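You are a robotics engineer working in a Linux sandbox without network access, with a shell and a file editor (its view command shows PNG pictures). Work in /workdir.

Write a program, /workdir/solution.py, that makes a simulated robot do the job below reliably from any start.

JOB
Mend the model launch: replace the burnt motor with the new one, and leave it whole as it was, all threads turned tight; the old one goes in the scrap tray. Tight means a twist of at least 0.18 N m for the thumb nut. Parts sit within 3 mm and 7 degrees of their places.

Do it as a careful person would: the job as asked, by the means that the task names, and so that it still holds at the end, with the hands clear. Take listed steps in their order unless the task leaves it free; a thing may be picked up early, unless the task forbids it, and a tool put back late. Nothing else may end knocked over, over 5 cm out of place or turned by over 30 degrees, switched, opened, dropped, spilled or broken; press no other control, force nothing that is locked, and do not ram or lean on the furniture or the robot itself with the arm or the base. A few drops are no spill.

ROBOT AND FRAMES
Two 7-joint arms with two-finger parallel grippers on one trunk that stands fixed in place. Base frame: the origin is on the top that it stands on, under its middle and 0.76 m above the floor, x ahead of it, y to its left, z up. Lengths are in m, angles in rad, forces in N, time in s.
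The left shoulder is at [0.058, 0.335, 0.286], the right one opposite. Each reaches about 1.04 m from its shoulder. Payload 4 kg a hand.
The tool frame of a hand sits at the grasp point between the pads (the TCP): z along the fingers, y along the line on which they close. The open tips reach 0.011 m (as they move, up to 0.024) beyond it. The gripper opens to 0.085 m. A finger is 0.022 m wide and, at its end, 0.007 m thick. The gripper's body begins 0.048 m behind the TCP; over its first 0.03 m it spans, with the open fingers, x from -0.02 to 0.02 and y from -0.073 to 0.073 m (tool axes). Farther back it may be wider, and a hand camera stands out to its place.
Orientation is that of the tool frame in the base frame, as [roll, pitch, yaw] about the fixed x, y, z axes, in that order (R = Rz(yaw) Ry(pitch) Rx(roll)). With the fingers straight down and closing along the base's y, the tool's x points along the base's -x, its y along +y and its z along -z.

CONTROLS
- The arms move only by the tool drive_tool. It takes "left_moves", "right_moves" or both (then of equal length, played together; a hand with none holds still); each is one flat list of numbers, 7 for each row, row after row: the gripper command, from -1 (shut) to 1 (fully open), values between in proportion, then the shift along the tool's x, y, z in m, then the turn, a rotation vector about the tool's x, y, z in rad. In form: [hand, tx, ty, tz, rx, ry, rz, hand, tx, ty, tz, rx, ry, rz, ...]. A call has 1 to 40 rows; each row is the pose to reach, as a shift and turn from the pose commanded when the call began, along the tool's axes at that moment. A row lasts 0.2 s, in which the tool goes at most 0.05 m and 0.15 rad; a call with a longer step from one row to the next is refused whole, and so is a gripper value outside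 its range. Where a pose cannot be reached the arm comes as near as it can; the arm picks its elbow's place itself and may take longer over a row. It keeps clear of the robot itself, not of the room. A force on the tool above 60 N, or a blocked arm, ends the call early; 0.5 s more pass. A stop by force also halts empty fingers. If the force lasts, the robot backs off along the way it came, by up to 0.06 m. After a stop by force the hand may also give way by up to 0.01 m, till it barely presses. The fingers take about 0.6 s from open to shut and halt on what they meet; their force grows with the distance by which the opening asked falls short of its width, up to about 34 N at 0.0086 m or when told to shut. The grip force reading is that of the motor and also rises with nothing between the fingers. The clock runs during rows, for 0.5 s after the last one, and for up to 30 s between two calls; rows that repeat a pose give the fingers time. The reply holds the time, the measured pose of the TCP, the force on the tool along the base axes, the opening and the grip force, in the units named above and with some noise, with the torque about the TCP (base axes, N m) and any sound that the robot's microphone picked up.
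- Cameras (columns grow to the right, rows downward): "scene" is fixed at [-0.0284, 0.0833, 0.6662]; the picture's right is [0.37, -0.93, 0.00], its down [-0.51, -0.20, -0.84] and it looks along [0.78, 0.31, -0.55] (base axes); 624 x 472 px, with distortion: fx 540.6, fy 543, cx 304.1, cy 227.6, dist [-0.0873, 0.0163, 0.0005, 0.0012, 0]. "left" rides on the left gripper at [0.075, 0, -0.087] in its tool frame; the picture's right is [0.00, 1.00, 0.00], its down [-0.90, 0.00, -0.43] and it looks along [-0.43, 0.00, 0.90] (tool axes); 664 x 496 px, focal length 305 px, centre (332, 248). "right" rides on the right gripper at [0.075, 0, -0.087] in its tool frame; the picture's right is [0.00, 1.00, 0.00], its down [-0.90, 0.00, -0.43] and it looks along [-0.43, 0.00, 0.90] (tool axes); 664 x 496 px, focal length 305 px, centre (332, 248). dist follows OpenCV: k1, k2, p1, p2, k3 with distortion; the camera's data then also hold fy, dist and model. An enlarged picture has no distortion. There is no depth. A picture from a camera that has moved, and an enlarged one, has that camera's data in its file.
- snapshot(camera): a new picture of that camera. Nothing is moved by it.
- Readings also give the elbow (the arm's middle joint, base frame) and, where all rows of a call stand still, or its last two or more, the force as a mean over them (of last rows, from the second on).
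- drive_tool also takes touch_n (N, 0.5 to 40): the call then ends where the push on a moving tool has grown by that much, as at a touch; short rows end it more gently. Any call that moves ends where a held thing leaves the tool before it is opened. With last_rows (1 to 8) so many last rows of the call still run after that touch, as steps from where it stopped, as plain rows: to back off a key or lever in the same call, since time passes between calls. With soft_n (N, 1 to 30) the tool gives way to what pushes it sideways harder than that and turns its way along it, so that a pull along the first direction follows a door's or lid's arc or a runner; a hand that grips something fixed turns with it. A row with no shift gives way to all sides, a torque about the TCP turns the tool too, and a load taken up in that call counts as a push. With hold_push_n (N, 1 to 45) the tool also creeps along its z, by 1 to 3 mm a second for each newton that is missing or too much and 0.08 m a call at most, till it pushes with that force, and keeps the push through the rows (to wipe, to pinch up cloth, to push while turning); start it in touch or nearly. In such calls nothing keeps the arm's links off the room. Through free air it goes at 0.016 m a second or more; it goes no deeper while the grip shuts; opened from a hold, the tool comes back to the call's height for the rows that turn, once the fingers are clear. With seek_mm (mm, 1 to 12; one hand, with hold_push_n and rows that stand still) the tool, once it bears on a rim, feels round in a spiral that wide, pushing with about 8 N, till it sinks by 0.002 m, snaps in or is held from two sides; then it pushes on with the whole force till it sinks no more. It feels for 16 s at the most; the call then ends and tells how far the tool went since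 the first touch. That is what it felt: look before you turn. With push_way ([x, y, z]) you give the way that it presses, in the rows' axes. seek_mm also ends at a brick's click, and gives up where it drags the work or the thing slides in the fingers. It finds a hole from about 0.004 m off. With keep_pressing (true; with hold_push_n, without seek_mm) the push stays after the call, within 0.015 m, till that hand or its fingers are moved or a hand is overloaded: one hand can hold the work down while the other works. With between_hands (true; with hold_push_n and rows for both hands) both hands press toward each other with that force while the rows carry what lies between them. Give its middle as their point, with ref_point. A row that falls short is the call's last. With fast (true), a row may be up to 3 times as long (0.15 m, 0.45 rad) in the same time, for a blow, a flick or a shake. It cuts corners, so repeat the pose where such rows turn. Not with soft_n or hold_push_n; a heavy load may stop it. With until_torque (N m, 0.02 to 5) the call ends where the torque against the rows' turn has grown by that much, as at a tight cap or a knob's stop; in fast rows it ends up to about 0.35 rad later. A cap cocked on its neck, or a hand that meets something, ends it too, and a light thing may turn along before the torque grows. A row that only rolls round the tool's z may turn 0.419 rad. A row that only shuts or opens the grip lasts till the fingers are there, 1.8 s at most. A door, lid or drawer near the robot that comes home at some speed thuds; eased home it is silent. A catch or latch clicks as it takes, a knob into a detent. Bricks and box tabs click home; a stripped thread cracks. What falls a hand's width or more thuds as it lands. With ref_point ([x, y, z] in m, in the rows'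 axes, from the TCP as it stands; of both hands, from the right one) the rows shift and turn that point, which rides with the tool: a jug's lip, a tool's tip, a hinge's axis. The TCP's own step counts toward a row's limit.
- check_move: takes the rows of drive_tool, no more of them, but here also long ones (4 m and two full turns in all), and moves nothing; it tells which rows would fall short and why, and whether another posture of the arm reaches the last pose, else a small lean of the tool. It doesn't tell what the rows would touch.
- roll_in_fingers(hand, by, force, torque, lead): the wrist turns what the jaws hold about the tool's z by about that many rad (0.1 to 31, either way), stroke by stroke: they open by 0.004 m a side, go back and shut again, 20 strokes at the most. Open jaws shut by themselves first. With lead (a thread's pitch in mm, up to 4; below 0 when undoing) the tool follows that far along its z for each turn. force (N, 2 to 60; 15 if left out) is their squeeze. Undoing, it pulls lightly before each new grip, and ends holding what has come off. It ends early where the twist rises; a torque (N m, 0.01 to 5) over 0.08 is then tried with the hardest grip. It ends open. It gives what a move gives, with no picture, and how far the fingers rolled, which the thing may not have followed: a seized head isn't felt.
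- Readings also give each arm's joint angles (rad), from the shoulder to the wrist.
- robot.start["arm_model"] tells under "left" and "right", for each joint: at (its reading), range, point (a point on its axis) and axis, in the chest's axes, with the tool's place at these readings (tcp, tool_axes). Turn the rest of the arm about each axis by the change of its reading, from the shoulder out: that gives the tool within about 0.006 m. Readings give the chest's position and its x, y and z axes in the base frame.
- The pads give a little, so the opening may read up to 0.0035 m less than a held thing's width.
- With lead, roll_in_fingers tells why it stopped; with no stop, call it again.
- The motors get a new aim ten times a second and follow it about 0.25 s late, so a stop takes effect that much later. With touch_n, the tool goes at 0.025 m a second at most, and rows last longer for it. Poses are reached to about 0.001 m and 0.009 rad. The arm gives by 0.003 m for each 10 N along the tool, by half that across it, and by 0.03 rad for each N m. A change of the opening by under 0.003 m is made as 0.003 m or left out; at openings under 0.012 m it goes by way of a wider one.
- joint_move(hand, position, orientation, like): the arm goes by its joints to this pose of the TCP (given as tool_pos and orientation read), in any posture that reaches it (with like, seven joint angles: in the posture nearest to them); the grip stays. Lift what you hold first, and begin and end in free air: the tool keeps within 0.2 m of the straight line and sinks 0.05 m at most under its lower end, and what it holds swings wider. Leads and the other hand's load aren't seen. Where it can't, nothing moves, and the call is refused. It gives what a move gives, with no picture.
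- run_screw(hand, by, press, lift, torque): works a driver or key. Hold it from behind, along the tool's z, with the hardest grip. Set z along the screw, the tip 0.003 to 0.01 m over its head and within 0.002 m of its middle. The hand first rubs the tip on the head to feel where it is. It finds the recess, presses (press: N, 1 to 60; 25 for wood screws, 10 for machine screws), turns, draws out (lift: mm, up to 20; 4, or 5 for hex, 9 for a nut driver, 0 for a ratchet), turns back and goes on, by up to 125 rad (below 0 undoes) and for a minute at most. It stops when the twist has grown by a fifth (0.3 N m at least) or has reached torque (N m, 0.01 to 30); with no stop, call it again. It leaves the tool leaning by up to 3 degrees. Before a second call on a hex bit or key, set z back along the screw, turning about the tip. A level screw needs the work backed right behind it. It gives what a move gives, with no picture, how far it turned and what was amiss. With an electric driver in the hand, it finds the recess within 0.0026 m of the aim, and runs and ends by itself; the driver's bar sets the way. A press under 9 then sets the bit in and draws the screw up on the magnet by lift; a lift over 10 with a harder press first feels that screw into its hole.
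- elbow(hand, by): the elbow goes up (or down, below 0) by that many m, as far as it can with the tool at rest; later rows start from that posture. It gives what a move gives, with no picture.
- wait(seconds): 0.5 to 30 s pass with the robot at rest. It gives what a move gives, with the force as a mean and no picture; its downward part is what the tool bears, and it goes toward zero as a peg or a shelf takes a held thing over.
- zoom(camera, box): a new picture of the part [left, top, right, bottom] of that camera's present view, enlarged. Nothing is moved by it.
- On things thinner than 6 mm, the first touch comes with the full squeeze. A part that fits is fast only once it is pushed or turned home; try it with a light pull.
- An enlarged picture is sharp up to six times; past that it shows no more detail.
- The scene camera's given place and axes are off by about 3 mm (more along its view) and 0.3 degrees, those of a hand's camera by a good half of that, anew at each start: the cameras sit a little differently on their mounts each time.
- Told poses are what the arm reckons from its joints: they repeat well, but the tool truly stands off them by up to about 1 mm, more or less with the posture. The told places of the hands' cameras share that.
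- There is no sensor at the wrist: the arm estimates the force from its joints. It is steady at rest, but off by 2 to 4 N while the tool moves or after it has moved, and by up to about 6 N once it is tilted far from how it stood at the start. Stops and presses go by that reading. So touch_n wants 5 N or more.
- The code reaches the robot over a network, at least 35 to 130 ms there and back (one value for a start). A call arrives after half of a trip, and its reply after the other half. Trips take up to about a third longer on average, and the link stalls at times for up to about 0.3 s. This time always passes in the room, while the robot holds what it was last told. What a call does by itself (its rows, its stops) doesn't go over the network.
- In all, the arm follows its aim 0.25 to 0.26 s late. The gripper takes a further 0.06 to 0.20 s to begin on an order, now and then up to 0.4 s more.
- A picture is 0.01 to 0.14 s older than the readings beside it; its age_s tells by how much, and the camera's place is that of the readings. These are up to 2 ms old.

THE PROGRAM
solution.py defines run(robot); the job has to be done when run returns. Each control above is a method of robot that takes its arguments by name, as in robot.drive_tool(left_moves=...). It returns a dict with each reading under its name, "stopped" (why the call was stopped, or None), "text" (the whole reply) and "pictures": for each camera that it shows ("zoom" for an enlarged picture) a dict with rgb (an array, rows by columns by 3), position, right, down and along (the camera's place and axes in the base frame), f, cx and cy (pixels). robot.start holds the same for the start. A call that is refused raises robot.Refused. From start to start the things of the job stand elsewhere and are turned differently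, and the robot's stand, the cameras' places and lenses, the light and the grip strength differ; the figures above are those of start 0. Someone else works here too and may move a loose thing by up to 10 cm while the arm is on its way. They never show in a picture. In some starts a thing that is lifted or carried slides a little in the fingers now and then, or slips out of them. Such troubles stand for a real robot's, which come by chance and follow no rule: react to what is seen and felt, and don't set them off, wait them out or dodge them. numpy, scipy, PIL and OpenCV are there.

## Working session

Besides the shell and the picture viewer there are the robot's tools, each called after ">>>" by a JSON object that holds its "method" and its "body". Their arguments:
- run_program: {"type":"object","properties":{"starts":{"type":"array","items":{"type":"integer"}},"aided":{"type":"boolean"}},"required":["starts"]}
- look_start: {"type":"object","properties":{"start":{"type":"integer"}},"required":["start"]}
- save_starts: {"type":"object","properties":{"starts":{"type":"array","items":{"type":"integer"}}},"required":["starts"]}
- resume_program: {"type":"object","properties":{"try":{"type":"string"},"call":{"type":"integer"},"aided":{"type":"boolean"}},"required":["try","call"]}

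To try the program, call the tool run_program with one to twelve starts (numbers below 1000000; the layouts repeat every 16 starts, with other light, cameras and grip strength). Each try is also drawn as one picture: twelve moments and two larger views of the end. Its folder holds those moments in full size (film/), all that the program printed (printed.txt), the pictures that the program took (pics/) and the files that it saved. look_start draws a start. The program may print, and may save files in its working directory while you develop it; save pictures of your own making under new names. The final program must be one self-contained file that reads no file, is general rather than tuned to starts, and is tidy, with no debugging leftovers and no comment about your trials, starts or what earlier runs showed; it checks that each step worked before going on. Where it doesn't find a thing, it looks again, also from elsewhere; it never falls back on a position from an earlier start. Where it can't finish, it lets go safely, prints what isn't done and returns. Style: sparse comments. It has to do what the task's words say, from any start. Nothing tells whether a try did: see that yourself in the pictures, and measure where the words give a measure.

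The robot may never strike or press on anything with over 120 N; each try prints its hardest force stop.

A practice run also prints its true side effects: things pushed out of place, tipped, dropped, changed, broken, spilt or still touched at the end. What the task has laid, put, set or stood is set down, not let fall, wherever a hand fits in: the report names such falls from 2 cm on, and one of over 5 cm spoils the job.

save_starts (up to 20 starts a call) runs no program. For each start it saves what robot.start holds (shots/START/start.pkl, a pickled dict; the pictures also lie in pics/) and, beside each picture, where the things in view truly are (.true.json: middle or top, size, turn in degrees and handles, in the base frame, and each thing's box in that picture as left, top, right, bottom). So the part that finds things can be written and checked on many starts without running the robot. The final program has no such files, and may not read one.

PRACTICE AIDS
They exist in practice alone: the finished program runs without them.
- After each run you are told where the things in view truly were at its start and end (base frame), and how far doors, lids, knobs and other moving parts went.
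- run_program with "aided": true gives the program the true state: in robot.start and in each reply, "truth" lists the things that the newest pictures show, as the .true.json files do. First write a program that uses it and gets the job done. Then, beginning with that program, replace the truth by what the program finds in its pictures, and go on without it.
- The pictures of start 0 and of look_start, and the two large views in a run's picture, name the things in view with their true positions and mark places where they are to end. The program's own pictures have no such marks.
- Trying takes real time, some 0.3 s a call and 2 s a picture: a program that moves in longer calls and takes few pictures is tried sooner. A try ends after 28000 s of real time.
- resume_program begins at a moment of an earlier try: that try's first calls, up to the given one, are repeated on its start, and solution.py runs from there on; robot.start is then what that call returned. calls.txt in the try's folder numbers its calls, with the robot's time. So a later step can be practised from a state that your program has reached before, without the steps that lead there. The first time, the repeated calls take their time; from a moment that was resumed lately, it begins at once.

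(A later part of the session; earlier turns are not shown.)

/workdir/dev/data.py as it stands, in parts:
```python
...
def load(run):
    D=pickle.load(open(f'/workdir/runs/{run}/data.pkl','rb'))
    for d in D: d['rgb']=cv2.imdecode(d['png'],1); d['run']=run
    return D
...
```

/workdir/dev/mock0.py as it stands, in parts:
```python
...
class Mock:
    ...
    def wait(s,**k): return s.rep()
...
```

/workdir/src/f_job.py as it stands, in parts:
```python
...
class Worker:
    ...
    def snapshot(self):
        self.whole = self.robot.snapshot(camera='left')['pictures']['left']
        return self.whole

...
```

>>> {"method": "run_program", "body": {"starts": [220,221,222,223,224,225,226,227,228,229,230,231], "aided": false}}

```text
start 220: the program ran to its end; ended at 635 s after 320 calls; force stops 0; side effects: none; picture: runs/036_start220/film.png
truly, at the start (base frame, m): launch hull middle [0.71, 0.462, 0.03], turned -4.0 degrees; new motor middle [0.608, 0.34, -0.008], turned -119.0 degrees; motor clamp middle [0.699, 0.462, 0.062], turned -4.0 degrees; thumb nut middle [0.694, 0.463, 0.075], turned -4.0 degrees; burnt motor middle [0.738, 0.46, 0.045], turned -4.0 degrees; scrap tray top [0.895, 0.293, -0.016], turned 37.0 degrees; launch leaflet middle [0.736, 0.737, 0.113], turned 2.0 degrees
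truly, at the end (base frame, m): launch hull middle [0.71, 0.462, 0.03], turned -4.0 degrees; new motor middle [0.738, 0.46, 0.045], turned -4.0 degrees; motor clamp middle [0.699, 0.463, 0.062], turned -4.0 degrees; thumb nut middle [0.694, 0.463, 0.075], turned -51.0 degrees; burnt motor middle [0.903, 0.292, -0.004], turned -4.0 degrees; scrap tray top [0.895, 0.293, -0.016], turned 37.0 degrees; launch leaflet middle [0.736, 0.737, 0.113], turned 2.0 degrees
motor clamp: something is in the way of the fingers
The launch is mended.

start 221: the program ran to its end; ended at 746 s after 367 calls; force stops 0; side effects: none; picture: runs/036_start221/film.png
truly, at the start (base frame, m): launch hull middle [0.744, 0.46, 0.03], turned 6.0 degrees; new motor middle [0.597, 0.303, -0.008], turned 7.0 degrees; motor clamp middle [0.734, 0.459, 0.062], turned 6.0 degrees; thumb nut middle [0.729, 0.458, 0.075], turned 6.0 degrees; burnt motor middle [0.772, 0.463, 0.045], turned 6.0 degrees; scrap tray top [0.743, 0.293, -0.016], turned -81.0 degrees
truly, at the end (base frame, m): launch hull middle [0.744, 0.46, 0.03], turned 6.0 degrees; new motor middle [0.771, 0.464, 0.045], turned 6.0 degrees; motor clamp middle [0.733, 0.459, 0.062], turned 6.0 degrees; thumb nut middle [0.728, 0.458, 0.075], turned 85.0 degrees; burnt motor middle [0.751, 0.292, -0.004], turned -9.0 degrees; scrap tray top [0.743, 0.293, -0.016], turned -81.0 degrees
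new motor: the part slipped out of the fingers
The launch is mended.

start 222: the program ran to its end; ended at 715 s after 328 calls; force stops 0; side effects: none; picture: runs/036_start222/film.png
truly, at the start (base frame, m): launch hull middle [0.73, 0.502, 0.03], turned -5.0 degrees; new motor middle [0.569, 0.276, -0.008], turned -27.0 degrees; motor clamp middle [0.719, 0.503, 0.062], turned -5.0 degrees; thumb nut middle [0.714, 0.503, 0.075], turned -5.0 degrees; burnt motor middle [0.758, 0.5, 0.045], turned -5.0 degrees; scrap tray top [0.897, 0.333, -0.016], turned -155.0 degrees; launch leaflet middle [0.742, 0.728, 0.113], turned 2.0 degrees
truly, at the end (base frame, m): launch hull middle [0.73, 0.502, 0.03], turned -5.0 degrees; new motor middle [0.757, 0.499, 0.045], turned -5.0 degrees; motor clamp middle [0.719, 0.502, 0.062], turned -5.0 degrees; thumb nut middle [0.714, 0.503, 0.075], turned 5.0 degrees; burnt motor middle [0.906, 0.332, -0.004], turned -5.0 degrees; scrap tray top [0.897, 0.333, -0.016], turned -155.0 degrees; launch leaflet middle [0.742, 0.728, 0.113], turned 2.0 degrees
new motor: it is not where it was
new motor: the part slipped out of the fingers
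The launch is mended.

start 223: the program ran to its end; ended at 632 s after 303 calls; force stops 0; side effects: none; picture: runs/036_start223/film.png
truly, at the start (base frame, m): launch hull middle [0.728, 0.471, 0.03], turned -12.0 degrees; new motor middle [0.728, 0.288, -0.008], turned -103.0 degrees; motor clamp middle [0.717, 0.473, 0.062], turned -12.0 degrees; thumb nut middle [0.712, 0.475, 0.075], turned -12.0 degrees; burnt motor middle [0.755, 0.465, 0.045], turned -12.0 degrees; scrap tray top [0.594, 0.287, -0.016], turned 162.0 degrees; scrap tray middle [0.594, 0.287, -0.006], turned 162.0 degrees; launch leaflet middle [0.749, 0.732, 0.113], turned 1.0 degrees
truly, at the end (base frame, m): launch hull middle [0.728, 0.471, 0.03], turned -12.0 degrees; new motor middle [0.755, 0.465, 0.045], turned -12.0 degrees; motor clamp middle [0.718, 0.473, 0.062], turned -12.0 degrees; thumb nut middle [0.712, 0.474, 0.075], turned 119.0 degrees; burnt motor middle [0.601, 0.285, -0.004], turned -12.0 degrees; scrap tray top [0.594, 0.287, -0.016], turned 162.0 degrees; scrap tray middle [0.594, 0.287, -0.006], turned 162.0 degrees; launch leaflet middle [0.749, 0.732, 0.113], turned 1.0 degrees
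thumb nut: it is not where it was
The launch is mended.

start 224: the program ran to its end; ended at 628 s after 293 calls; force stops 0; side effects: none; picture: runs/036_start224/film.png
truly, at the start (base frame, m): launch hull middle [0.737, 0.475, 0.03], turned -17.0 degrees; new motor middle [0.61, 0.272, -0.008], turned -23.0 degrees; motor clamp middle [0.726, 0.478, 0.062], turned -17.0 degrees; thumb nut middle [0.721, 0.48, 0.075], turned -17.0 degrees; burnt motor middle [0.763, 0.467, 0.045], turned -17.0 degrees; scrap tray top [0.853, 0.286, -0.016], turned -4.0 degrees; launch leaflet middle [0.758, 0.703, 0.113], turned 0.0 degrees
truly, at the end (base frame, m): launch hull middle [0.737, 0.475, 0.03], turned -16.0 degrees; new motor middle [0.764, 0.467, 0.045], turned -16.0 degrees; motor clamp middle [0.726, 0.478, 0.062], turned -16.0 degrees; thumb nut middle [0.721, 0.479, 0.075], turned 56.0 degrees; burnt motor middle [0.862, 0.286, -0.004], turned -2.0 degrees; scrap tray top [0.853, 0.286, -0.016], turned -4.0 degrees; launch leaflet middle [0.758, 0.703, 0.113], turned 0.0 degrees
new motor: it is not where it was
The launch is mended.

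start 225: the program ran to its end; ended at 613 s after 314 calls; force stops 0; side effects: none; picture: runs/036_start225/film.png
truly, at the start (base frame, m): launch hull middle [0.724, 0.462, 0.03], turned -17.0 degrees; new motor middle [0.608, 0.294, -0.008], turned 66.0 degrees; motor clamp middle [0.714, 0.465, 0.062], turned -17.0 degrees; thumb nut middle [0.709, 0.466, 0.075], turned -17.0 degrees; burnt motor middle [0.751, 0.454, 0.045], turned -17.0 degrees; scrap tray top [0.834, 0.275, -0.016], turned 12.0 degrees; launch leaflet middle [0.753, 0.753, 0.113], turned -5.0 degrees
truly, at the end (base frame, m): launch hull middle [0.714, 0.453, 0.03], turned -13.0 degrees; new motor middle [0.741, 0.447, 0.045], turned -13.0 degrees; motor clamp middle [0.703, 0.455, 0.062], turned -13.0 degrees; thumb nut middle [0.699, 0.457, 0.075], turned -152.0 degrees; burnt motor middle [0.843, 0.276, -0.004], turned 3.0 degrees; scrap tray top [0.834, 0.275, -0.016], turned 12.0 degrees; launch leaflet middle [0.753, 0.753, 0.113], turned -5.0 degrees
thumb nut: the part slipped out of the fingers
The launch is mended.

start 226: the program ran to its end; ended at 601 s after 289 calls; force stops 0; side effects: none; picture: runs/036_start226/film.png
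truly, at the start (base frame, m): launch hull middle [0.751, 0.453, 0.03], turned 2.0 degrees; new motor middle [0.628, 0.283, -0.008], turned 114.0 degrees; motor clamp middle [0.74, 0.453, 0.062], turned 2.0 degrees; thumb nut middle [0.735, 0.452, 0.075], turned 2.0 degrees; burnt motor middle [0.779, 0.454, 0.045], turned 2.0 degrees; scrap tray top [0.891, 0.29, -0.016], turned -27.0 degrees; launch leaflet middle [0.744, 0.724, 0.113], turned 8.0 degrees
truly, at the end (base frame, m): launch hull middle [0.751, 0.453, 0.03], turned 2.0 degrees; new motor middle [0.779, 0.453, 0.045], turned 2.0 degrees; motor clamp middle [0.741, 0.452, 0.062], turned 1.0 degrees; thumb nut middle [0.735, 0.452, 0.075], turned 72.0 degrees; burnt motor middle [0.899, 0.291, -0.004], turned 1.0 degrees; scrap tray top [0.891, 0.29, -0.016], turned -27.0 degrees; launch leaflet middle [0.744, 0.724, 0.113], turned 8.0 degrees
The launch is mended.

start 227: the program ran to its end; ended at 667 s after 320 calls; force stops 0; side effects: none; picture: runs/036_start227/film.png
truly, at the start (base frame, m): launch hull middle [0.701, 0.458, 0.03], turned -7.0 degrees; new motor middle [0.689, 0.306, -0.008], turned -126.0 degrees; motor clamp middle [0.69, 0.459, 0.062], turned -7.0 degrees; thumb nut middle [0.685, 0.46, 0.075], turned -7.0 degrees; burnt motor middle [0.729, 0.454, 0.045], turned -7.0 degrees; scrap tray top [0.836, 0.274, -0.016], turned -10.0 degrees
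truly, at the end (base frame, m): launch hull middle [0.701, 0.458, 0.03], turned -7.0 degrees; new motor middle [0.729, 0.455, 0.045], turned -7.0 degrees; motor clamp middle [0.69, 0.459, 0.062], turned -7.0 degrees; thumb nut middle [0.685, 0.46, 0.075], turned 29.0 degrees; burnt motor middle [0.845, 0.273, -0.004], turned -7.0 degrees; scrap tray top [0.836, 0.274, -0.016], turned -10.0 degrees
motor clamp: the part slipped out of the fingers
motor clamp: the part slipped out of the fingers
The launch is mended.

start 228: the program ran to its end; ended at 604 s after 296 calls; force stops 0; side effects: none; picture: runs/036_start228/film.png
truly, at the start (base frame, m): launch hull middle [0.74, 0.482, 0.03], turned -2.0 degrees; new motor middle [0.615, 0.357, -0.008], turned 112.0 degrees; motor clamp middle [0.729, 0.482, 0.062], turned -2.0 degrees; thumb nut middle [0.724, 0.482, 0.075], turned -2.0 degrees; burnt motor middle [0.768, 0.481, 0.045], turned -2.0 degrees; scrap tray top [0.761, 0.315, -0.016], turned -63.0 degrees; launch leaflet middle [0.735, 0.736, 0.113], turned -1.0 degrees
truly, at the end (base frame, m): launch hull middle [0.74, 0.482, 0.03], turned -2.0 degrees; new motor middle [0.767, 0.481, 0.045], turned -2.0 degrees; motor clamp middle [0.729, 0.483, 0.062], turned -1.0 degrees; thumb nut middle [0.724, 0.482, 0.075], turned -145.0 degrees; burnt motor middle [0.768, 0.315, -0.004], turned -2.0 degrees; scrap tray top [0.761, 0.315, -0.016], turned -63.0 degrees; launch leaflet middle [0.735, 0.736, 0.113], turned -1.0 degrees
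The launch is mended.

start 229: the program ran to its end; ended at 620 s after 290 calls; force stops 0; side effects: none; picture: runs/036_start229/film.png
truly, at the start (base frame, m): launch hull middle [0.732, 0.474, 0.03], turned -4.0 degrees; new motor middle [0.62, 0.332, -0.008], turned -64.0 degrees; motor clamp middle [0.721, 0.474, 0.062], turned -4.0 degrees; thumb nut middle [0.716, 0.475, 0.075], turned -4.0 degrees; burnt motor middle [0.759, 0.472, 0.045], turned -4.0 degrees; scrap tray top [0.747, 0.33, -0.016], turned -178.0 degrees; launch leaflet middle [0.744, 0.757, 0.113], turned -1.0 degrees
truly, at the end (base frame, m): launch hull middle [0.732, 0.474, 0.03], turned -4.0 degrees; new motor middle [0.759, 0.472, 0.045], turned -3.0 degrees; motor clamp middle [0.721, 0.475, 0.062], turned -4.0 degrees; thumb nut middle [0.716, 0.475, 0.075], turned 81.0 degrees; burnt motor middle [0.755, 0.33, -0.004], turned -4.0 degrees; scrap tray top [0.747, 0.33, -0.016], turned -178.0 degrees; launch leaflet middle [0.744, 0.757, 0.113], turned -1.0 degrees
The launch is mended.

start 230: the program ran to its end; ended at 576 s after 293 calls; force stops 0; side effects: none; picture: runs/036_start230/film.png
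truly, at the start (base frame, m): launch hull middle [0.699, 0.459, 0.03], turned 15.0 degrees; new motor middle [0.612, 0.268, -0.008], turned -159.0 degrees; motor clamp middle [0.688, 0.456, 0.062], turned 15.0 degrees; thumb nut middle [0.683, 0.454, 0.075], turned 15.0 degrees; burnt motor middle [0.725, 0.466, 0.045], turned 15.0 degrees; scrap tray top [0.754, 0.28, -0.016], turned -5.0 degrees
truly, at the end (base frame, m): launch hull middle [0.698, 0.459, 0.03], turned 15.0 degrees; new motor middle [0.725, 0.466, 0.045], turned 15.0 degrees; motor clamp middle [0.688, 0.456, 0.062], turned 15.0 degrees; thumb nut middle [0.683, 0.455, 0.075], turned -157.0 degrees; burnt motor middle [0.762, 0.28, -0.004], turned 0.0 degrees; scrap tray top [0.754, 0.28, -0.016], turned -5.0 degrees
The launch is mended.

start 231: the program ran to its end; ended at 672 s after 328 calls; force stops 0; side effects: none; picture: runs/036_start231/film.png
truly, at the start (base frame, m): launch hull middle [0.736, 0.496, 0.03], turned 3.0 degrees; new motor middle [0.624, 0.276, -0.008], turned -105.0 degrees; motor clamp middle [0.725, 0.495, 0.062], turned 3.0 degrees; thumb nut middle [0.72, 0.495, 0.075], turned 3.0 degrees; burnt motor middle [0.763, 0.498, 0.045], turned 3.0 degrees; scrap tray top [0.799, 0.318, -0.016], turned 141.0 degrees; launch leaflet middle [0.754, 0.755, 0.113], turned -1.0 degrees
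truly, at the end (base frame, m): launch hull middle [0.735, 0.496, 0.03], turned 3.0 degrees; new motor middle [0.762, 0.498, 0.045], turned 4.0 degrees; motor clamp middle [0.724, 0.495, 0.062], turned 4.0 degrees; thumb nut middle [0.719, 0.495, 0.075], turned -136.0 degrees; burnt motor middle [0.806, 0.318, -0.004], turned 3.0 degrees; scrap tray top [0.799, 0.318, -0.016], turned 141.0 degrees; launch leaflet middle [0.754, 0.755, 0.113], turned -1.0 degrees
thumb nut: it is not where it was
The launch is mended.
```

View /workdir/runs/036_start225/film.png

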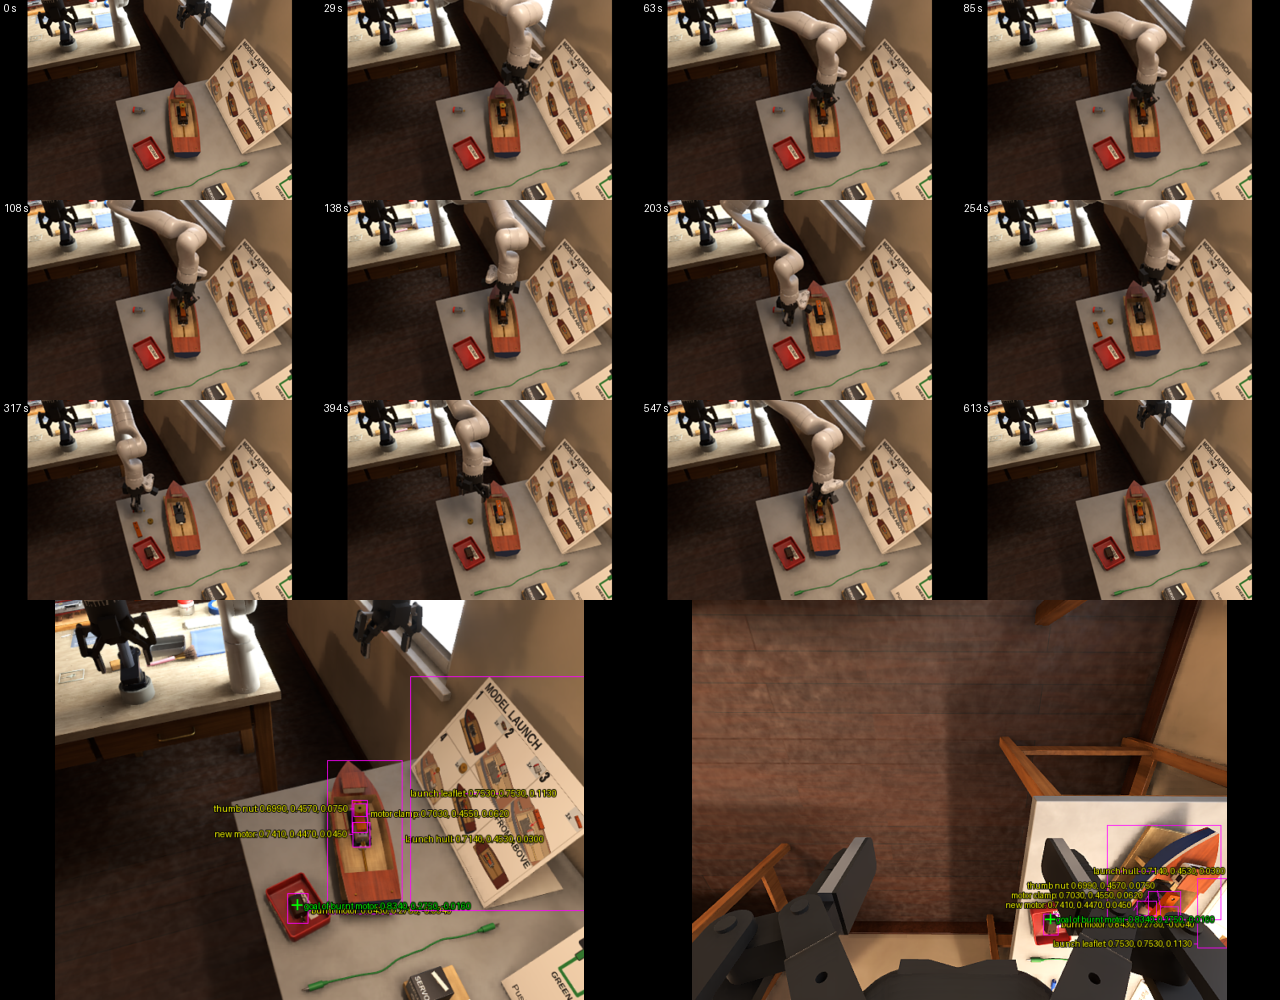

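```bash
cd /workdir && ls runs/036_start225 | head; ls runs/036_start225/pics | wc -l; cut -c1-200 runs/036_start225/calls.txt | sed -n 1,330p | awk '{print}' | cut -c1-130 | head -330
```

```text
calls.txt
film
film.png
pics
printed.txt
solution.py
128
1 5.0 s drive_tool
2 5.1 s snapshot
3 9.8 s drive_tool
4 10.9 s drive_tool
5 11.0 s snapshot
6 22.8 s drive_tool
7 22.9 s zoom
8 25.9 s drive_tool
9 25.9 s zoom
10 28.9 s drive_tool
11 29.0 s zoom
12 30.9 s drive_tool
13 31.0 s zoom
14 34.0 s drive_tool
15 34.0 s zoom
16 37.2 s drive_tool
17 38.0 s drive_tool
18 38.0 s zoom
19 38.9 s drive_tool
20 39.8 s drive_tool
21 40.6 s drive_tool
22 41.3 s drive_tool
23 43.3 s drive_tool
24 45.8 s drive_tool
25 46.9 s drive_tool
26 51.2 s drive_tool
27 52.0 s drive_tool
28 52.9 s drive_tool
29 57.1 s drive_tool
30 58.3 s drive_tool
31 62.6 s drive_tool
32 63.4 s drive_tool
33 64.3 s drive_tool
34 68.5 s drive_tool
35 69.6 s drive_tool
36 73.9 s drive_tool
37 74.6 s drive_tool
38 75.6 s drive_tool
39 79.8 s drive_tool
40 80.9 s drive_tool
41 85.1 s drive_tool
42 85.8 s drive_tool
43 86.8 s drive_tool
44 91.0 s drive_tool
45 92.1 s drive_tool
46 96.3 s drive_tool
47 97.1 s drive_tool
48 98.0 s drive_tool
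49 102.3 s drive_tool
50 103.4 s drive_tool
51 107.7 s drive_tool
52 108.4 s drive_tool
53 109.5 s drive_tool
54 113.7 s drive_tool
55 114.9 s drive_tool
56 119.0 s drive_tool
57 119.8 s drive_tool
58 120.8 s drive_tool
59 125.0 s drive_tool
60 125.9 s drive_tool
61 130.2 s drive_tool
62 130.9 s drive_tool
63 131.9 s drive_tool
64 132.6 s drive_tool
65 133.6 s drive_tool
66 137.9 s drive_tool
67 139.1 s drive_tool
68 143.3 s drive_tool
69 144.0 s drive_tool
70 145.0 s drive_tool
71 145.7 s drive_tool
72 146.7 s drive_tool
73 150.8 s drive_tool
74 152.0 s drive_tool
75 156.2 s drive_tool
76 157.1 s drive_tool
77 158.1 s drive_tool
78 159.2 s drive_tool
79 159.3 s zoom
80 161.2 s drive_tool
81 162.2 s drive_tool
82 163.7 s drive_tool
83 164.7 s drive_tool
84 166.1 s drive_tool
85 166.1 s zoom
86 169.3 s drive_tool
87 169.6 s zoom
88 172.6 s drive_tool
89 172.6 s zoom
90 179.3 s drive_tool
91 179.4 s zoom
92 180.2 s drive_tool
93 181.0 s drive_tool
94 181.9 s drive_tool
95 182.6 s drive_tool
96 184.6 s drive_tool
97 186.7 s drive_tool
98 187.8 s drive_tool
99 192.0 s drive_tool
100 193.0 s drive_tool
101 193.7 s drive_tool
102 194.9 s drive_tool
103 194.9 s zoom
104 199.4 s drive_tool
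105 201.8 s drive_tool
106 202.9 s drive_tool
107 204.5 s drive_tool
108 205.7 s drive_tool
109 206.8 s drive_tool
110 206.9 s zoom
111 209.9 s drive_tool
112 210.0 s zoom
113 212.2 s elbow
114 215.4 s drive_tool
115 215.6 s zoom
116 218.6 s drive_tool
117 218.7 s zoom
118 225.4 s drive_tool
119 225.5 s zoom
120 226.9 s drive_tool
121 227.7 s drive_tool
122 228.4 s drive_tool
123 230.8 s drive_tool
124 232.0 s drive_tool
125 233.9 s drive_tool
126 234.0 s zoom
127 240.0 s drive_tool
128 242.1 s drive_tool
129 243.1 s drive_tool
130 244.6 s drive_tool
131 246.0 s drive_tool
132 247.2 s drive_tool
133 247.2 s zoom
134 250.5 s drive_tool
135 250.6 s zoom
136 254.4 s drive_tool
137 254.5 s zoom
138 257.5 s drive_tool
139 257.5 s zoom
140 270.6 s drive_tool
141 270.9 s zoom
142 272.4 s drive_tool
143 273.3 s drive_tool
144 274.0 s drive_tool
145 274.8 s drive_tool
146 275.5 s drive_tool
147 277.9 s drive_tool
148 278.8 s drive_tool
149 280.5 s drive_tool
150 280.6 s zoom
151 285.3 s drive_tool
152 285.4 s zoom
153 287.0 s drive_tool
154 290.9 s drive_tool
155 291.9 s drive_tool
156 293.4 s drive_tool
157 295.7 s drive_tool
158 298.2 s drive_tool
159 298.2 s zoom
160 301.5 s drive_tool
161 301.5 s zoom
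162 305.7 s drive_tool
163 305.8 s zoom
164 308.8 s drive_tool
165 308.8 s zoom
166 315.3 s drive_tool
167 315.3 s zoom
168 316.7 s drive_tool
169 317.5 s drive_tool
170 318.2 s drive_tool
171 319.0 s drive_tool
172 319.8 s drive_tool
173 322.2 s drive_tool
174 323.4 s drive_tool
175 324.7 s drive_tool
176 324.8 s zoom
177 330.3 s drive_tool
178 330.3 s zoom
179 330.8 s zoom
180 331.6 s drive_tool
181 332.4 s drive_tool
182 333.1 s drive_tool
183 333.9 s drive_tool
184 337.0 s drive_tool
185 338.6 s drive_tool
186 340.1 s drive_tool
187 341.5 s drive_tool
188 342.9 s drive_tool
189 342.9 s zoom
190 346.0 s drive_tool
191 346.0 s zoom
192 351.6 s drive_tool
193 351.7 s zoom
194 354.7 s drive_tool
195 354.8 s zoom
196 358.2 s drive_tool
197 358.3 s zoom
198 359.7 s drive_tool
199 360.5 s drive_tool
200 362.8 s drive_tool
201 364.0 s drive_tool
202 365.3 s drive_tool
203 365.4 s zoom
204 370.1 s drive_tool
205 370.2 s zoom
206 370.5 s zoom
207 371.3 s drive_tool
208 372.1 s drive_tool
209 372.9 s drive_tool
210 373.6 s drive_tool
211 377.4 s drive_tool
212 378.9 s drive_tool
213 380.5 s drive_tool
214 381.9 s drive_tool
215 383.3 s drive_tool
216 383.3 s zoom
217 386.3 s drive_tool
218 386.3 s zoom
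219 390.6 s drive_tool
220 390.8 s zoom
221 393.9 s drive_tool
222 394.0 s zoom
223 399.8 s drive_tool
224 399.8 s zoom
225 401.0 s drive_tool
226 403.4 s drive_tool
227 404.3 s drive_tool
228 405.6 s drive_tool
229 405.7 s zoom
230 410.2 s drive_tool
231 410.3 s zoom
232 410.5 s zoom
233 411.9 s drive_tool
234 412.6 s drive_tool
235 413.4 s drive_tool
236 414.1 s drive_tool
237 416.3 s drive_tool
238 417.6 s drive_tool
239 419.1 s drive_tool
240 420.4 s drive_tool
241 421.5 s drive_tool
242 421.6 s zoom
243 424.6 s drive_tool
244 424.6 s zoom
245 429.1 s drive_tool
246 429.2 s zoom
247 430.0 s drive_tool
248 430.8 s drive_tool
249 432.7 s drive_tool
250 435.0 s drive_tool
251 436.1 s drive_tool
252 441.0 s drive_tool
253 442.7 s drive_tool
254 446.9 s drive_tool
255 447.6 s drive_tool
256 448.6 s drive_tool
257 456.6 s drive_tool
258 458.4 s drive_tool
259 462.6 s drive_tool
260 463.3 s drive_tool
261 464.5 s drive_tool
262 468.6 s drive_tool
263 469.5 s drive_tool
264 473.6 s drive_tool
265 474.4 s drive_tool
266 475.3 s drive_tool
267 479.5 s drive_tool
268 480.5 s drive_tool
269 484.6 s drive_tool
270 485.4 s drive_tool
271 486.4 s drive_tool
272 490.5 s drive_tool
273 491.6 s drive_tool
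274 495.8 s drive_tool
275 496.5 s drive_tool
276 497.6 s drive_tool
277 503.8 s drive_tool
278 505.6 s drive_tool
279 509.7 s drive_tool
280 510.5 s drive_tool
281 511.6 s drive_tool
282 519.0 s drive_tool
283 520.0 s drive_tool
284 524.1 s drive_tool
285 524.8 s drive_tool
286 526.7 s drive_tool
287 534.8 s drive_tool
288 537.4 s drive_tool
289 541.5 s drive_tool
290 542.3 s drive_tool
291 543.0 s drive_tool
292 546.6 s drive_tool
293 578.0 s roll_in_fingers
294 579.2 s drive_tool
295 580.1 s drive_tool
296 581.1 s drive_tool
297 582.0 s drive_tool
298 583.4 s drive_tool
299 585.0 s drive_tool
300 586.1 s drive_tool
301 586.2 s zoom
302 589.2 s drive_tool
303 589.2 s zoom
304 591.6 s drive_tool
305 591.6 s zoom
306 594.6 s drive_tool
307 594.7 s zoom
308 597.8 s drive_tool
309 597.8 s zoom
310 600.8 s drive_tool
311 600.9 s zoom
312 604.8 s drive_tool
313 604.9 s zoom
314 612.8 s drive_tool
```

```bash
cd /workdir && ls runs/036_start225/pics | head -50; ls dev; cat runs/036_start225/printed.txt
```

```text
000_left.json
000_left.png
000_right.json
000_right.png
000_scene.json
000_scene.png
003_left.json
003_left.png
007_left.json
007_left.png
010_zoom.json
010_zoom.png
012_zoom.json
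012_zoom.png
015_zoom.json
015_zoom.png
017_zoom.json
017_zoom.png
020_zoom.json
020_zoom.png
023_zoom.json
023_zoom.png
103_zoom.json
103_zoom.png
110_zoom.json
110_zoom.png
112_zoom.json
112_zoom.png
114_zoom.json
114_zoom.png
117_zoom.json
117_zoom.png
130_zoom.json
130_zoom.png
138_zoom.json
138_zoom.png
140_zoom.json
140_zoom.png
144_zoom.json
144_zoom.png
146_zoom.json
146_zoom.png
148_zoom.json
148_zoom.png
156_zoom.json
156_zoom.png
164_zoom.json
164_zoom.png
166_zoom.json
166_zoom.png
P.pkl
ba.py
base.py
collect1.py
common.py
comp.py
data.py
dots.py
drill.py
ed.py
forcedrag.py
goaldrop.py
grid.py
hooks.py
lg.sh
lib.py
make.sh
mock0.py
models.py
mounts.pkl
ortho.py
rough.py
sheet.py
short.py
show.py
stop.py
t_203.py
t_203b.py
t_boat.py
t_depth.py
t_drop.py
t_feel.py
t_fing.py
t_insp.py
t_moved.py
t_over.py
t_plan.py
t_replay.py
t_spot.py
t_stuck.py
thumb nut: the part slipped out of the fingers
The launch is mended.
```

```bash
cd /workdir && python - <<'E'
from PIL import Image, ImageDraw
import json
ns=['023','103','110','112','114','117','130','138','140']
W,H=440,330
S=Image.new('RGB',(W*3,H*3))
for i,n in enumerate(ns):
    im=Image.open(f'runs/036_start225/pics/{n}_zoom.png').convert('RGB').resize((W,H))
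    ImageDraw.Draw(im).text((4,4),n,fill='yellow')
    S.paste(im,((i%3)*W,(i//3)*H))
    j=json.load(open(f'runs/036_start225/pics/{n}_zoom.json'))
    print(n,{k:j[k] for k in j if k in('position','f','t','along')})
S.save('/tmp/s225.png')
E
```

```text
023 {'position': [0.786, 0.465, 0.2082], 'along': [-0.4314, 0.0107, -0.9021], 'f': 497.0}
103 {'position': [0.6737, 0.5321, 0.1977], 'along': [0.2084, -0.3697, -0.9054], 'f': 1395.1}
110 {'position': [0.6756, 0.5536, 0.235], 'along': [0.0716, -0.4242, -0.9027], 'f': 515.7}
112 {'position': [0.8002, 0.4649, 0.2364], 'along': [-0.4241, -0.0706, -0.9029], 'f': 518.7}
114 {'position': [0.7113, 0.3409, 0.2359], 'along': [-0.0723, 0.4243, -0.9026], 'f': 517.4}
117 {'position': [0.7736, 0.4721, 0.2145], 'along': [-0.4216, -0.0919, -0.9021], 'f': 498.7}
130 {'position': [0.6508, 0.5121, 0.1977], 'along': [0.2864, -0.3173, -0.9041], 'f': 1395.1}
138 {'position': [0.7628, 0.4024, 0.2159], 'along': [-0.3104, -0.2992, -0.9023], 'f': 1248.7}
140 {'position': [0.61, 0.4031, 0.2162], 'along': [0.3027, -0.3045, -0.9031], 'f': 1248.7}
```

View /tmp/s225.png

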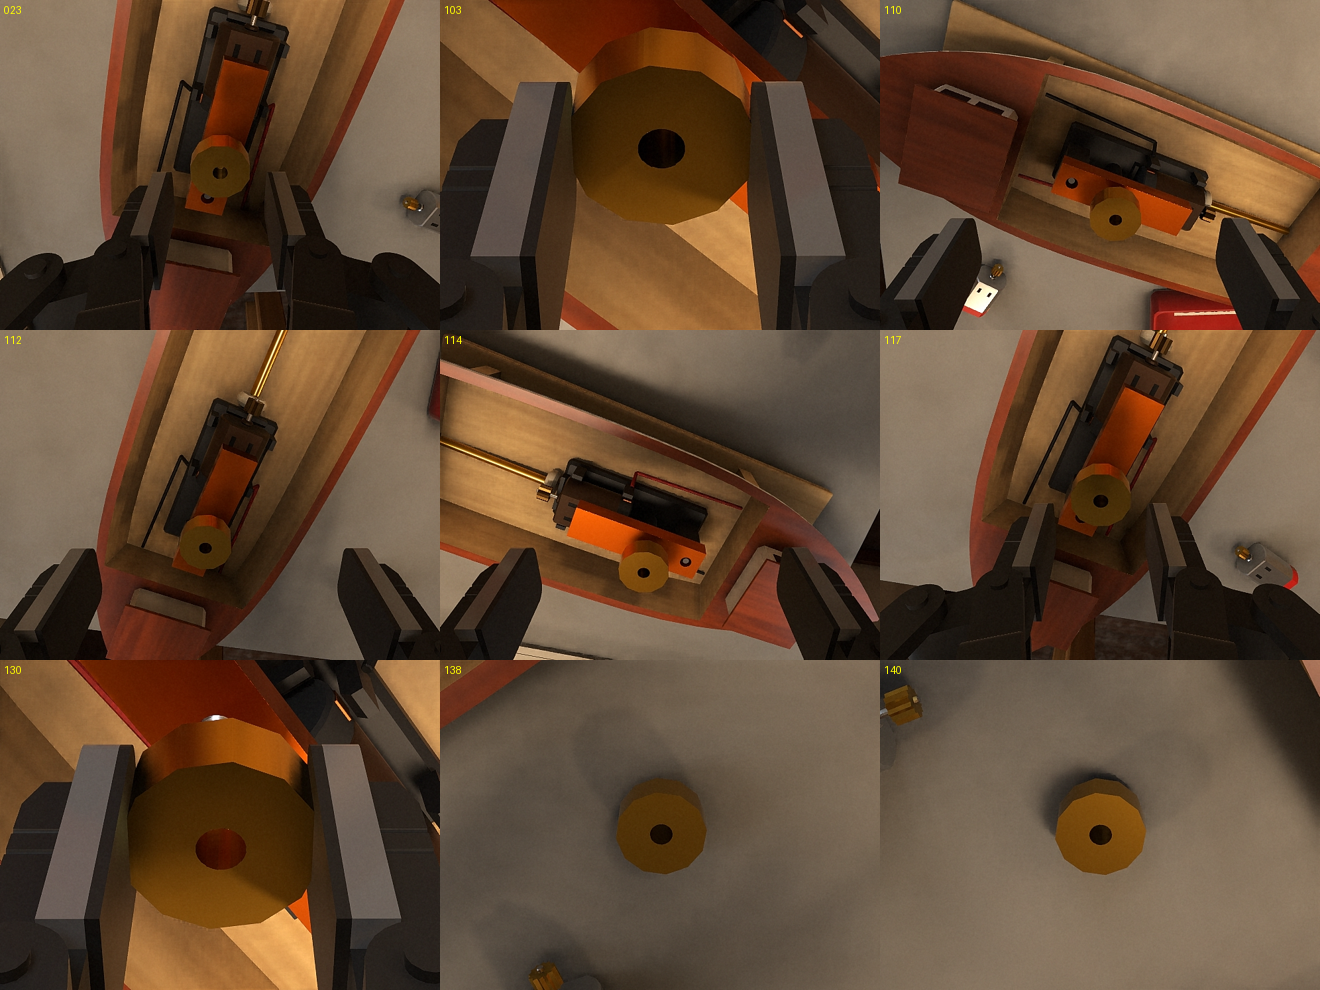

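```bash
cd /workdir && cp solution.py old/solution_v21_clean.py && cat > solution.py <<'E'
def show(r):
    for t in r.get('truth', []):
        print('   ', {k: v for k, v in t.items() if k not in ('box', 'size', 'handles')})

def run(robot):
    print(robot.start['text'])
    r = robot.snapshot(camera='left')
    show(r)
    r = robot.wait(seconds=0.6)
    print(r['left_force'], r['left_tool_pos'], r['left_gripper_width'])
E
cat dev/hooks.py | head -60; cat dev/make.sh
```

```text
# ================= dev hooks (never in the final program)
import os, sys, time, pickle, traceback
_OFF = {'launch hull': [-.0157, 0, -.05], 'scrap tray': [0, 0, -.014], 'thumb nut': [0, 0, .0025], 'motor clamp': [0, 0, 0],
        'burnt motor': [-.0075, 0, 0], 'new motor': [-.0075, 0, 0]}
_TR, _ST = {}, dict(t=0, n=0, depth=0, pics=[], worker=None, drops=0)
_CALLS = open('readings.txt', 'w', buffering=1)
def _log(*a): print(f"{_ST['t']:6.1f} #{_ST['n']:<4}" + ' ' * _ST['depth'], *a)
def _mm(v): return '(' + ' '.join(f'{x*1e3:.1f}' for x in v) + ')'
def _err(name, T):
    name = 'launch hull' if name == 'launch' else name
    if T is None: return 'None'
    t = _TR.get(name); s = f'at {_mm(T[:3,3])} yaw {heading(T)/DEG:.1f} tilt {angle(T[:3,2], Z)/DEG:.1f}'
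    if t and 'centre' in t: s += f" | err {_mm((T @ inv(pose(_OFF[name])))[:3,3] - t['centre'])} tyaw {t['yaw']} ttilt {t.get('tilt')}"
    return s
class _Spy:
    def __init__(s, r): s._r = r; s.start = r.start; s.Refused = r.Refused; s._see(r.start)
    def _see(s, rep):
        _ST['t'] = rep.get('t', _ST['t'])
        for t in rep.get('truth', []): _TR[t['name']] = t
    def __getattr__(s, k):
        def call(**kw):
            _ST['n'] += 1
            try: rep = getattr(s._r, k)(**kw)
            except s.Refused as e: _log('REFUSED', k, e); raise
            s._see(rep); w = _ST['worker']; _ST['q'] = rep.get('left_joint angles', _ST.get('q'))
            if 'left_tool_pos' in rep: _CALLS.write(f"{_ST['n']} {_ST['t']} {k} {rep['left_tool_pos']} {rep['left_orientation']} F{rep['left_force']} T{rep['left_ft_torque']} w{rep['left_gripper_width']} g{rep['left_grasp_force']} q{rep['left_joint angles']} e{rep['left_elbow']} {rep.get('sound', '')}\n")
            if rep.get('stopped') or 'out of reach' in rep['text'] or k in ('roll_in_fingers', 'joint_move') or 'hold_push_n' in kw:
                _log('STOP', k, rep.get('stopped'), rep.get('left_tool_pos'), rep.get('left_force'), rep.get('left_joint angles'),
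                     '' if 'asked' in str(rep.get('stopped')) and k == 'drive_tool' else ' | '.join(l for l in rep['text'].split('\n') if l and not l.startswith(('right', 'chest', 'left_', 't:')))[:400])
            for pic in rep.get('pictures', {}).values():
                d = {a: b for a, b in pic.items() if a != 'rgb'}
                d.update(n=_ST['n'], tool=w.hand.pose, width=w.hand.width, truth=dict(_TR), mount=w.mount, white=w.white, held=w.held and w.held.name, grip=w.grip,
                         poses={t.name: t.pose for t in (w.bench.boat, w.bench.tray, *w.bench.parts)}, png=cv2.imencode('.png', pic['rgb'])[1], tag=_ST.get('tag'))
                _ST['pics'].append(d)
            return rep
        return call
def _wrap(owner, name, before=None, after=None):
    f = getattr(owner, name) if owner else globals()[name]
    def g(*a, **k):
        if before: _log(name, before(*a, **k))
        _ST['depth'] += bool(before); t0 = time.process_time()
        if before: _ST['tag'] = name
        try: r = f(*a, **k)
        finally: _ST['depth'] -= bool(before)
        if after and (txt := after(r, *a, **k)): _log(name, '->', txt, f'[{time.process_time()-t0:.0f}s]' if time.process_time()-t0 > 8 else '')
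        return r
    if owner: setattr(owner, name, g)
    else: globals()[name] = g
def _tool(T): return f'{_mm(T[:3,3])} lean {lean_of(T)/DEG:.0f} wrist {np.round(np.degrees(wrist_angles(T)))}'
_wrap(Worker, 'calibrate', None, lambda r, w, p: f'{r} {_mm(w.mount[:3,3]-MOUNT[:3,3])}')
_wrap(Worker, 'survey', lambda w: '', lambda r, w: '; '.join(_err(t.name, t.pose) for t in (w.bench.boat, w.bench.tray, w.bench.new)))
_wrap(Worker, 'bring', lambda w, p, g: f'{p.name} -> {g} ========')
_wrap(Worker, 'locate', lambda w, t: t.name)
_wrap(Worker, 'spot', None, lambda r, w, t, v, *a: f'{r[0]:.2f} {_err(t.name, r[1])}')
_wrap(Worker, 'track_boat', None, lambda r, w, v, *a: (r or len(v) == 1) and f"{r} n{len(v)} {support(w.bench.boat.shape, w.bench.boat.pose, v, w.bench.others(w.bench.boat))[0]:.2f} {_err('launch', w.bench.boat.pose)}")
_wrap(Worker, 'feel_grip', None, lambda r, w: f"{r} grip {_mm(w.grip[:3,3])} {_err(w.held.name, w.hand.pose @ w.grip)}")
_wrap(None, 'credit', None, lambda r, *a: _ST.update(credit=r))
_wrap(Worker, 'pick', lambda w, p, T, wd, op: f'{p.name} {_tool(T)} width {wd*1e3:.0f} open {op*1e3:.0f} gap {w.bench.hand_gap(op, T)*1e3:.1f}')
#!/bin/sh
# make.sh [extra dev files...] : builds solution.py
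cd /workdir; cat src/a_head.py src/b_shape.py src/c_view.py src/d_hand.py src/e_bench.py src/f_job.py > solution.py
for f in "$@"; do cat dev/$f.py >> solution.py; done
python3 -c "import ast;ast.parse(open('solution.py').read())" && wc -l solution.py
```

>>> {"method": "resume_program", "body": {"try": "036_start225", "call": 78, "aided": true}}

```text
start 225: the program ran to its end; ended at 160 s after 2 calls; force stops 0; side effects: ln nut is still touched; picture: runs/037_start225/film.png
truly, at the start (base frame, m): launch hull middle [0.724, 0.462, 0.03], turned -17.0 degrees; new motor middle [0.608, 0.294, -0.008], turned 66.0 degrees; motor clamp middle [0.714, 0.465, 0.062], turned -17.0 degrees; thumb nut middle [0.709, 0.466, 0.075], turned -17.0 degrees; burnt motor middle [0.751, 0.454, 0.045], turned -17.0 degrees; scrap tray top [0.834, 0.275, -0.016], turned 12.0 degrees; launch leaflet middle [0.753, 0.753, 0.113], turned -5.0 degrees
truly, at the end (base frame, m): launch hull middle [0.724, 0.462, 0.03], turned -17.0 degrees; new motor middle [0.608, 0.294, -0.008], turned 66.0 degrees; motor clamp middle [0.714, 0.465, 0.062], turned -17.0 degrees; thumb nut middle [0.709, 0.467, 0.081], turned 96.0 degrees; burnt motor middle [0.751, 0.454, 0.046], turned -17.0 degrees; scrap tray top [0.834, 0.275, -0.016], turned 12.0 degrees; scrap tray middle [0.834, 0.275, -0.006], turned 12.0 degrees; launch leaflet middle [0.753, 0.753, 0.113], turned -5.0 degrees; green lead middle [0.994, 0.443, -0.018]; green plug middle [0.994, 0.626, -0.014], turned 0.0 degrees; green plug middle [0.994, 0.26, -0.014], turned -180.0 degrees; blue plug middle [1.107, 0.332, -0.014], turned 90.0 degrees
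t: 159.2
left_tool_pos: [0.7087, 0.4668, 0.1106]
left_orientation: [3.135, -0.003, 2.07]
left_force: [0.3, 1.1, -0.1]
left_ft_torque: [-0.24, 0.17, 0.01]
left_gripper_width: 0.0253
left_grasp_force: 0.5
left_joint angles: [0.099, 1.134, 0.967, 0.85, -0.845, 1.456, -1.499]
left_elbow: [0.4421, 0.3, 0.459]
right_tool_pos: [0.3735, 0.0471, 0.3255]
right_orientation: [-3.142, 0.0, -3.141]
right_force: [0.3, 0.2, -0.5]
right_ft_torque: [-0.03, 0.02, -0.03]
right_gripper_width: 0.0851
right_grasp_force: 0.0
right_joint angles: [0.941, 0.435, 0.108, 1.241, -0.045, 1.468, 2.304]
right_elbow: [0.1689, -0.1898, 0.667]
left joints allow a turn about the tool's z of: [4.887, -1.571]
chest position: [-0.0002, -0.0002, 0.2859]
chest axes: [[1.0, 0.0, 0.0], [0.0, 1.0, 0.0], [0.0, 0.0, 1.0]]
    {'name': 'launch hull', 'centre': [0.724, 0.462, 0.03], 'yaw': -17.0, 'tilt': 0, 'foot_top_z': [-0.02, 0.08]}
    {'name': 'new motor', 'centre': [0.608, 0.294, -0.008], 'yaw': 66.0, 'tilt': 0, 'foot_top_z': [-0.02, 0.003]}
    {'name': 'motor clamp', 'centre': [0.714, 0.465, 0.062], 'yaw': -17.0, 'tilt': 0, 'foot_top_z': [0.057, 0.067]}
    {'name': 'thumb nut', 'centre': [0.709, 0.467, 0.081], 'yaw': 96.0, 'tilt': 0, 'foot_top_z': [0.073, 0.089]}
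    {'name': 'burnt motor', 'centre': [0.751, 0.454, 0.046], 'yaw': -17.0, 'tilt': 0, 'foot_top_z': [0.034, 0.057]}
    {'name': 'scrap tray', 'top': [0.834, 0.275, -0.016], 'yaw': 12.0}
    {'name': 'scrap tray', 'centre': [0.834, 0.275, -0.006], 'yaw': 12.0, 'tilt': 0, 'foot_top_z': [-0.02, 0.008]}
    {'name': 'launch leaflet', 'centre': [0.753, 0.753, 0.113], 'yaw': -5.0, 'tilt': 0, 'foot_top_z': [-0.02, 0.245]}
    {'name': 'green lead', 'centre': [0.994, 0.443, -0.018], 'corners': [[0.994, 0.603, -0.014], [0.994, 0.283, -0.014], [0.994, 0.283, -0.014], [0.994, 0.603, -0.014]], 'top_z': -0.014}
    {'name': 'green plug', 'centre': [0.994, 0.626, -0.014], 'yaw': 0.0, 'tilt': 90, 'foot_top_z': [-0.02, -0.007]}
    {'name': 'green plug', 'centre': [0.994, 0.26, -0.014], 'yaw': -180.0, 'tilt': 90, 'foot_top_z': [-0.02, -0.007]}
    {'name': 'blue plug', 'centre': [1.107, 0.332, -0.014], 'yaw': 90.0, 'tilt': 90, 'foot_top_z': [-0.021, -0.007]}
[-0.7, 0.5, 0.3] [0.7086, 0.4667, 0.1107] 0.0249
```

>>> {"method": "resume_program", "body": {"try": "036_start225", "call": 76, "aided": true}}

```text
start 225: the program ran to its end; ended at 158 s after 2 calls; force stops 0; side effects: ln nut is still touched; picture: runs/038_start225/film.png
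truly, at the start (base frame, m): launch hull middle [0.724, 0.462, 0.03], turned -17.0 degrees; new motor middle [0.608, 0.294, -0.008], turned 66.0 degrees; motor clamp middle [0.714, 0.465, 0.062], turned -17.0 degrees; thumb nut middle [0.709, 0.466, 0.075], turned -17.0 degrees; burnt motor middle [0.751, 0.454, 0.045], turned -17.0 degrees; scrap tray top [0.834, 0.275, -0.016], turned 12.0 degrees; launch leaflet middle [0.753, 0.753, 0.113], turned -5.0 degrees
truly, at the end (base frame, m): launch hull middle [0.724, 0.462, 0.03], turned -17.0 degrees; new motor middle [0.608, 0.294, -0.008], turned 66.0 degrees; motor clamp middle [0.714, 0.465, 0.062], turned -17.0 degrees; thumb nut middle [0.709, 0.467, 0.084], turned 96.0 degrees; burnt motor middle [0.751, 0.454, 0.046], turned -17.0 degrees; scrap tray top [0.834, 0.275, -0.016], turned 12.0 degrees; scrap tray middle [0.834, 0.275, -0.006], turned 12.0 degrees; launch leaflet middle [0.753, 0.753, 0.113], turned -5.0 degrees; green lead middle [0.994, 0.443, -0.018]; green plug middle [0.994, 0.626, -0.014], turned 0.0 degrees; green plug middle [0.994, 0.26, -0.014], turned -180.0 degrees; blue plug middle [1.107, 0.332, -0.014], turned 90.0 degrees
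t: 157.1
left_tool_pos: [0.7092, 0.4665, 0.1038]
left_orientation: [3.135, -0.003, 2.07]
left_force: [0.5, 0.1, -2.0]
left_ft_torque: [-0.18, 0.18, 0.21]
left_gripper_width: 0.0249
left_grasp_force: 20.7
left_joint angles: [0.101, 1.143, 0.965, 0.857, -0.85, 1.443, -1.496]
left_elbow: [0.4441, 0.299, 0.456]
right_tool_pos: [0.3735, 0.047, 0.3255]
right_orientation: [-3.142, 0.0, -3.141]
right_force: [0.2, 0.2, -0.4]
right_ft_torque: [-0.02, 0.0, -0.04]
right_gripper_width: 0.0851
right_grasp_force: 0.0
right_joint angles: [0.941, 0.435, 0.108, 1.241, -0.045, 1.468, 2.304]
right_elbow: [0.1689, -0.1898, 0.667]
left joints allow a turn about the tool's z of: [4.887, -1.571]
chest position: [-0.0002, -0.0002, 0.2859]
chest axes: [[1.0, 0.0, 0.0], [0.0, 1.0, 0.0], [0.0, 0.0, 1.0]]
    {'name': 'launch hull', 'centre': [0.724, 0.462, 0.03], 'yaw': -17.0, 'tilt': 0, 'foot_top_z': [-0.02, 0.08]}
    {'name': 'new motor', 'centre': [0.608, 0.294, -0.008], 'yaw': 66.0, 'tilt': 0, 'foot_top_z': [-0.02, 0.003]}
    {'name': 'motor clamp', 'centre': [0.714, 0.465, 0.062], 'yaw': -17.0, 'tilt': 0, 'foot_top_z': [0.057, 0.067]}
    {'name': 'thumb nut', 'centre': [0.709, 0.467, 0.084], 'yaw': 96.0, 'tilt': 0, 'foot_top_z': [0.076, 0.092]}
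    {'name': 'burnt motor', 'centre': [0.751, 0.454, 0.046], 'yaw': -17.0, 'tilt': 0, 'foot_top_z': [0.034, 0.057]}
    {'name': 'scrap tray', 'top': [0.834, 0.275, -0.016], 'yaw': 12.0}
    {'name': 'scrap tray', 'centre': [0.834, 0.275, -0.006], 'yaw': 12.0, 'tilt': 0, 'foot_top_z': [-0.02, 0.008]}
    {'name': 'launch leaflet', 'centre': [0.753, 0.753, 0.113], 'yaw': -5.0, 'tilt': 0, 'foot_top_z': [-0.02, 0.245]}
    {'name': 'green lead', 'centre': [0.994, 0.443, -0.018], 'corners': [[0.994, 0.603, -0.014], [0.994, 0.283, -0.014], [0.994, 0.283, -0.014], [0.994, 0.603, -0.014]], 'top_z': -0.014}
    {'name': 'green plug', 'centre': [0.994, 0.626, -0.014], 'yaw': 0.0, 'tilt': 90, 'foot_top_z': [-0.02, -0.007]}
    {'name': 'green plug', 'centre': [0.994, 0.26, -0.014], 'yaw': -180.0, 'tilt': 90, 'foot_top_z': [-0.02, -0.007]}
    {'name': 'blue plug', 'centre': [1.107, 0.332, -0.014], 'yaw': 90.0, 'tilt': 90, 'foot_top_z': [-0.021, -0.007]}
[0.5, 0.1, -2.0] [0.7091, 0.4664, 0.1036] 0.0249
```

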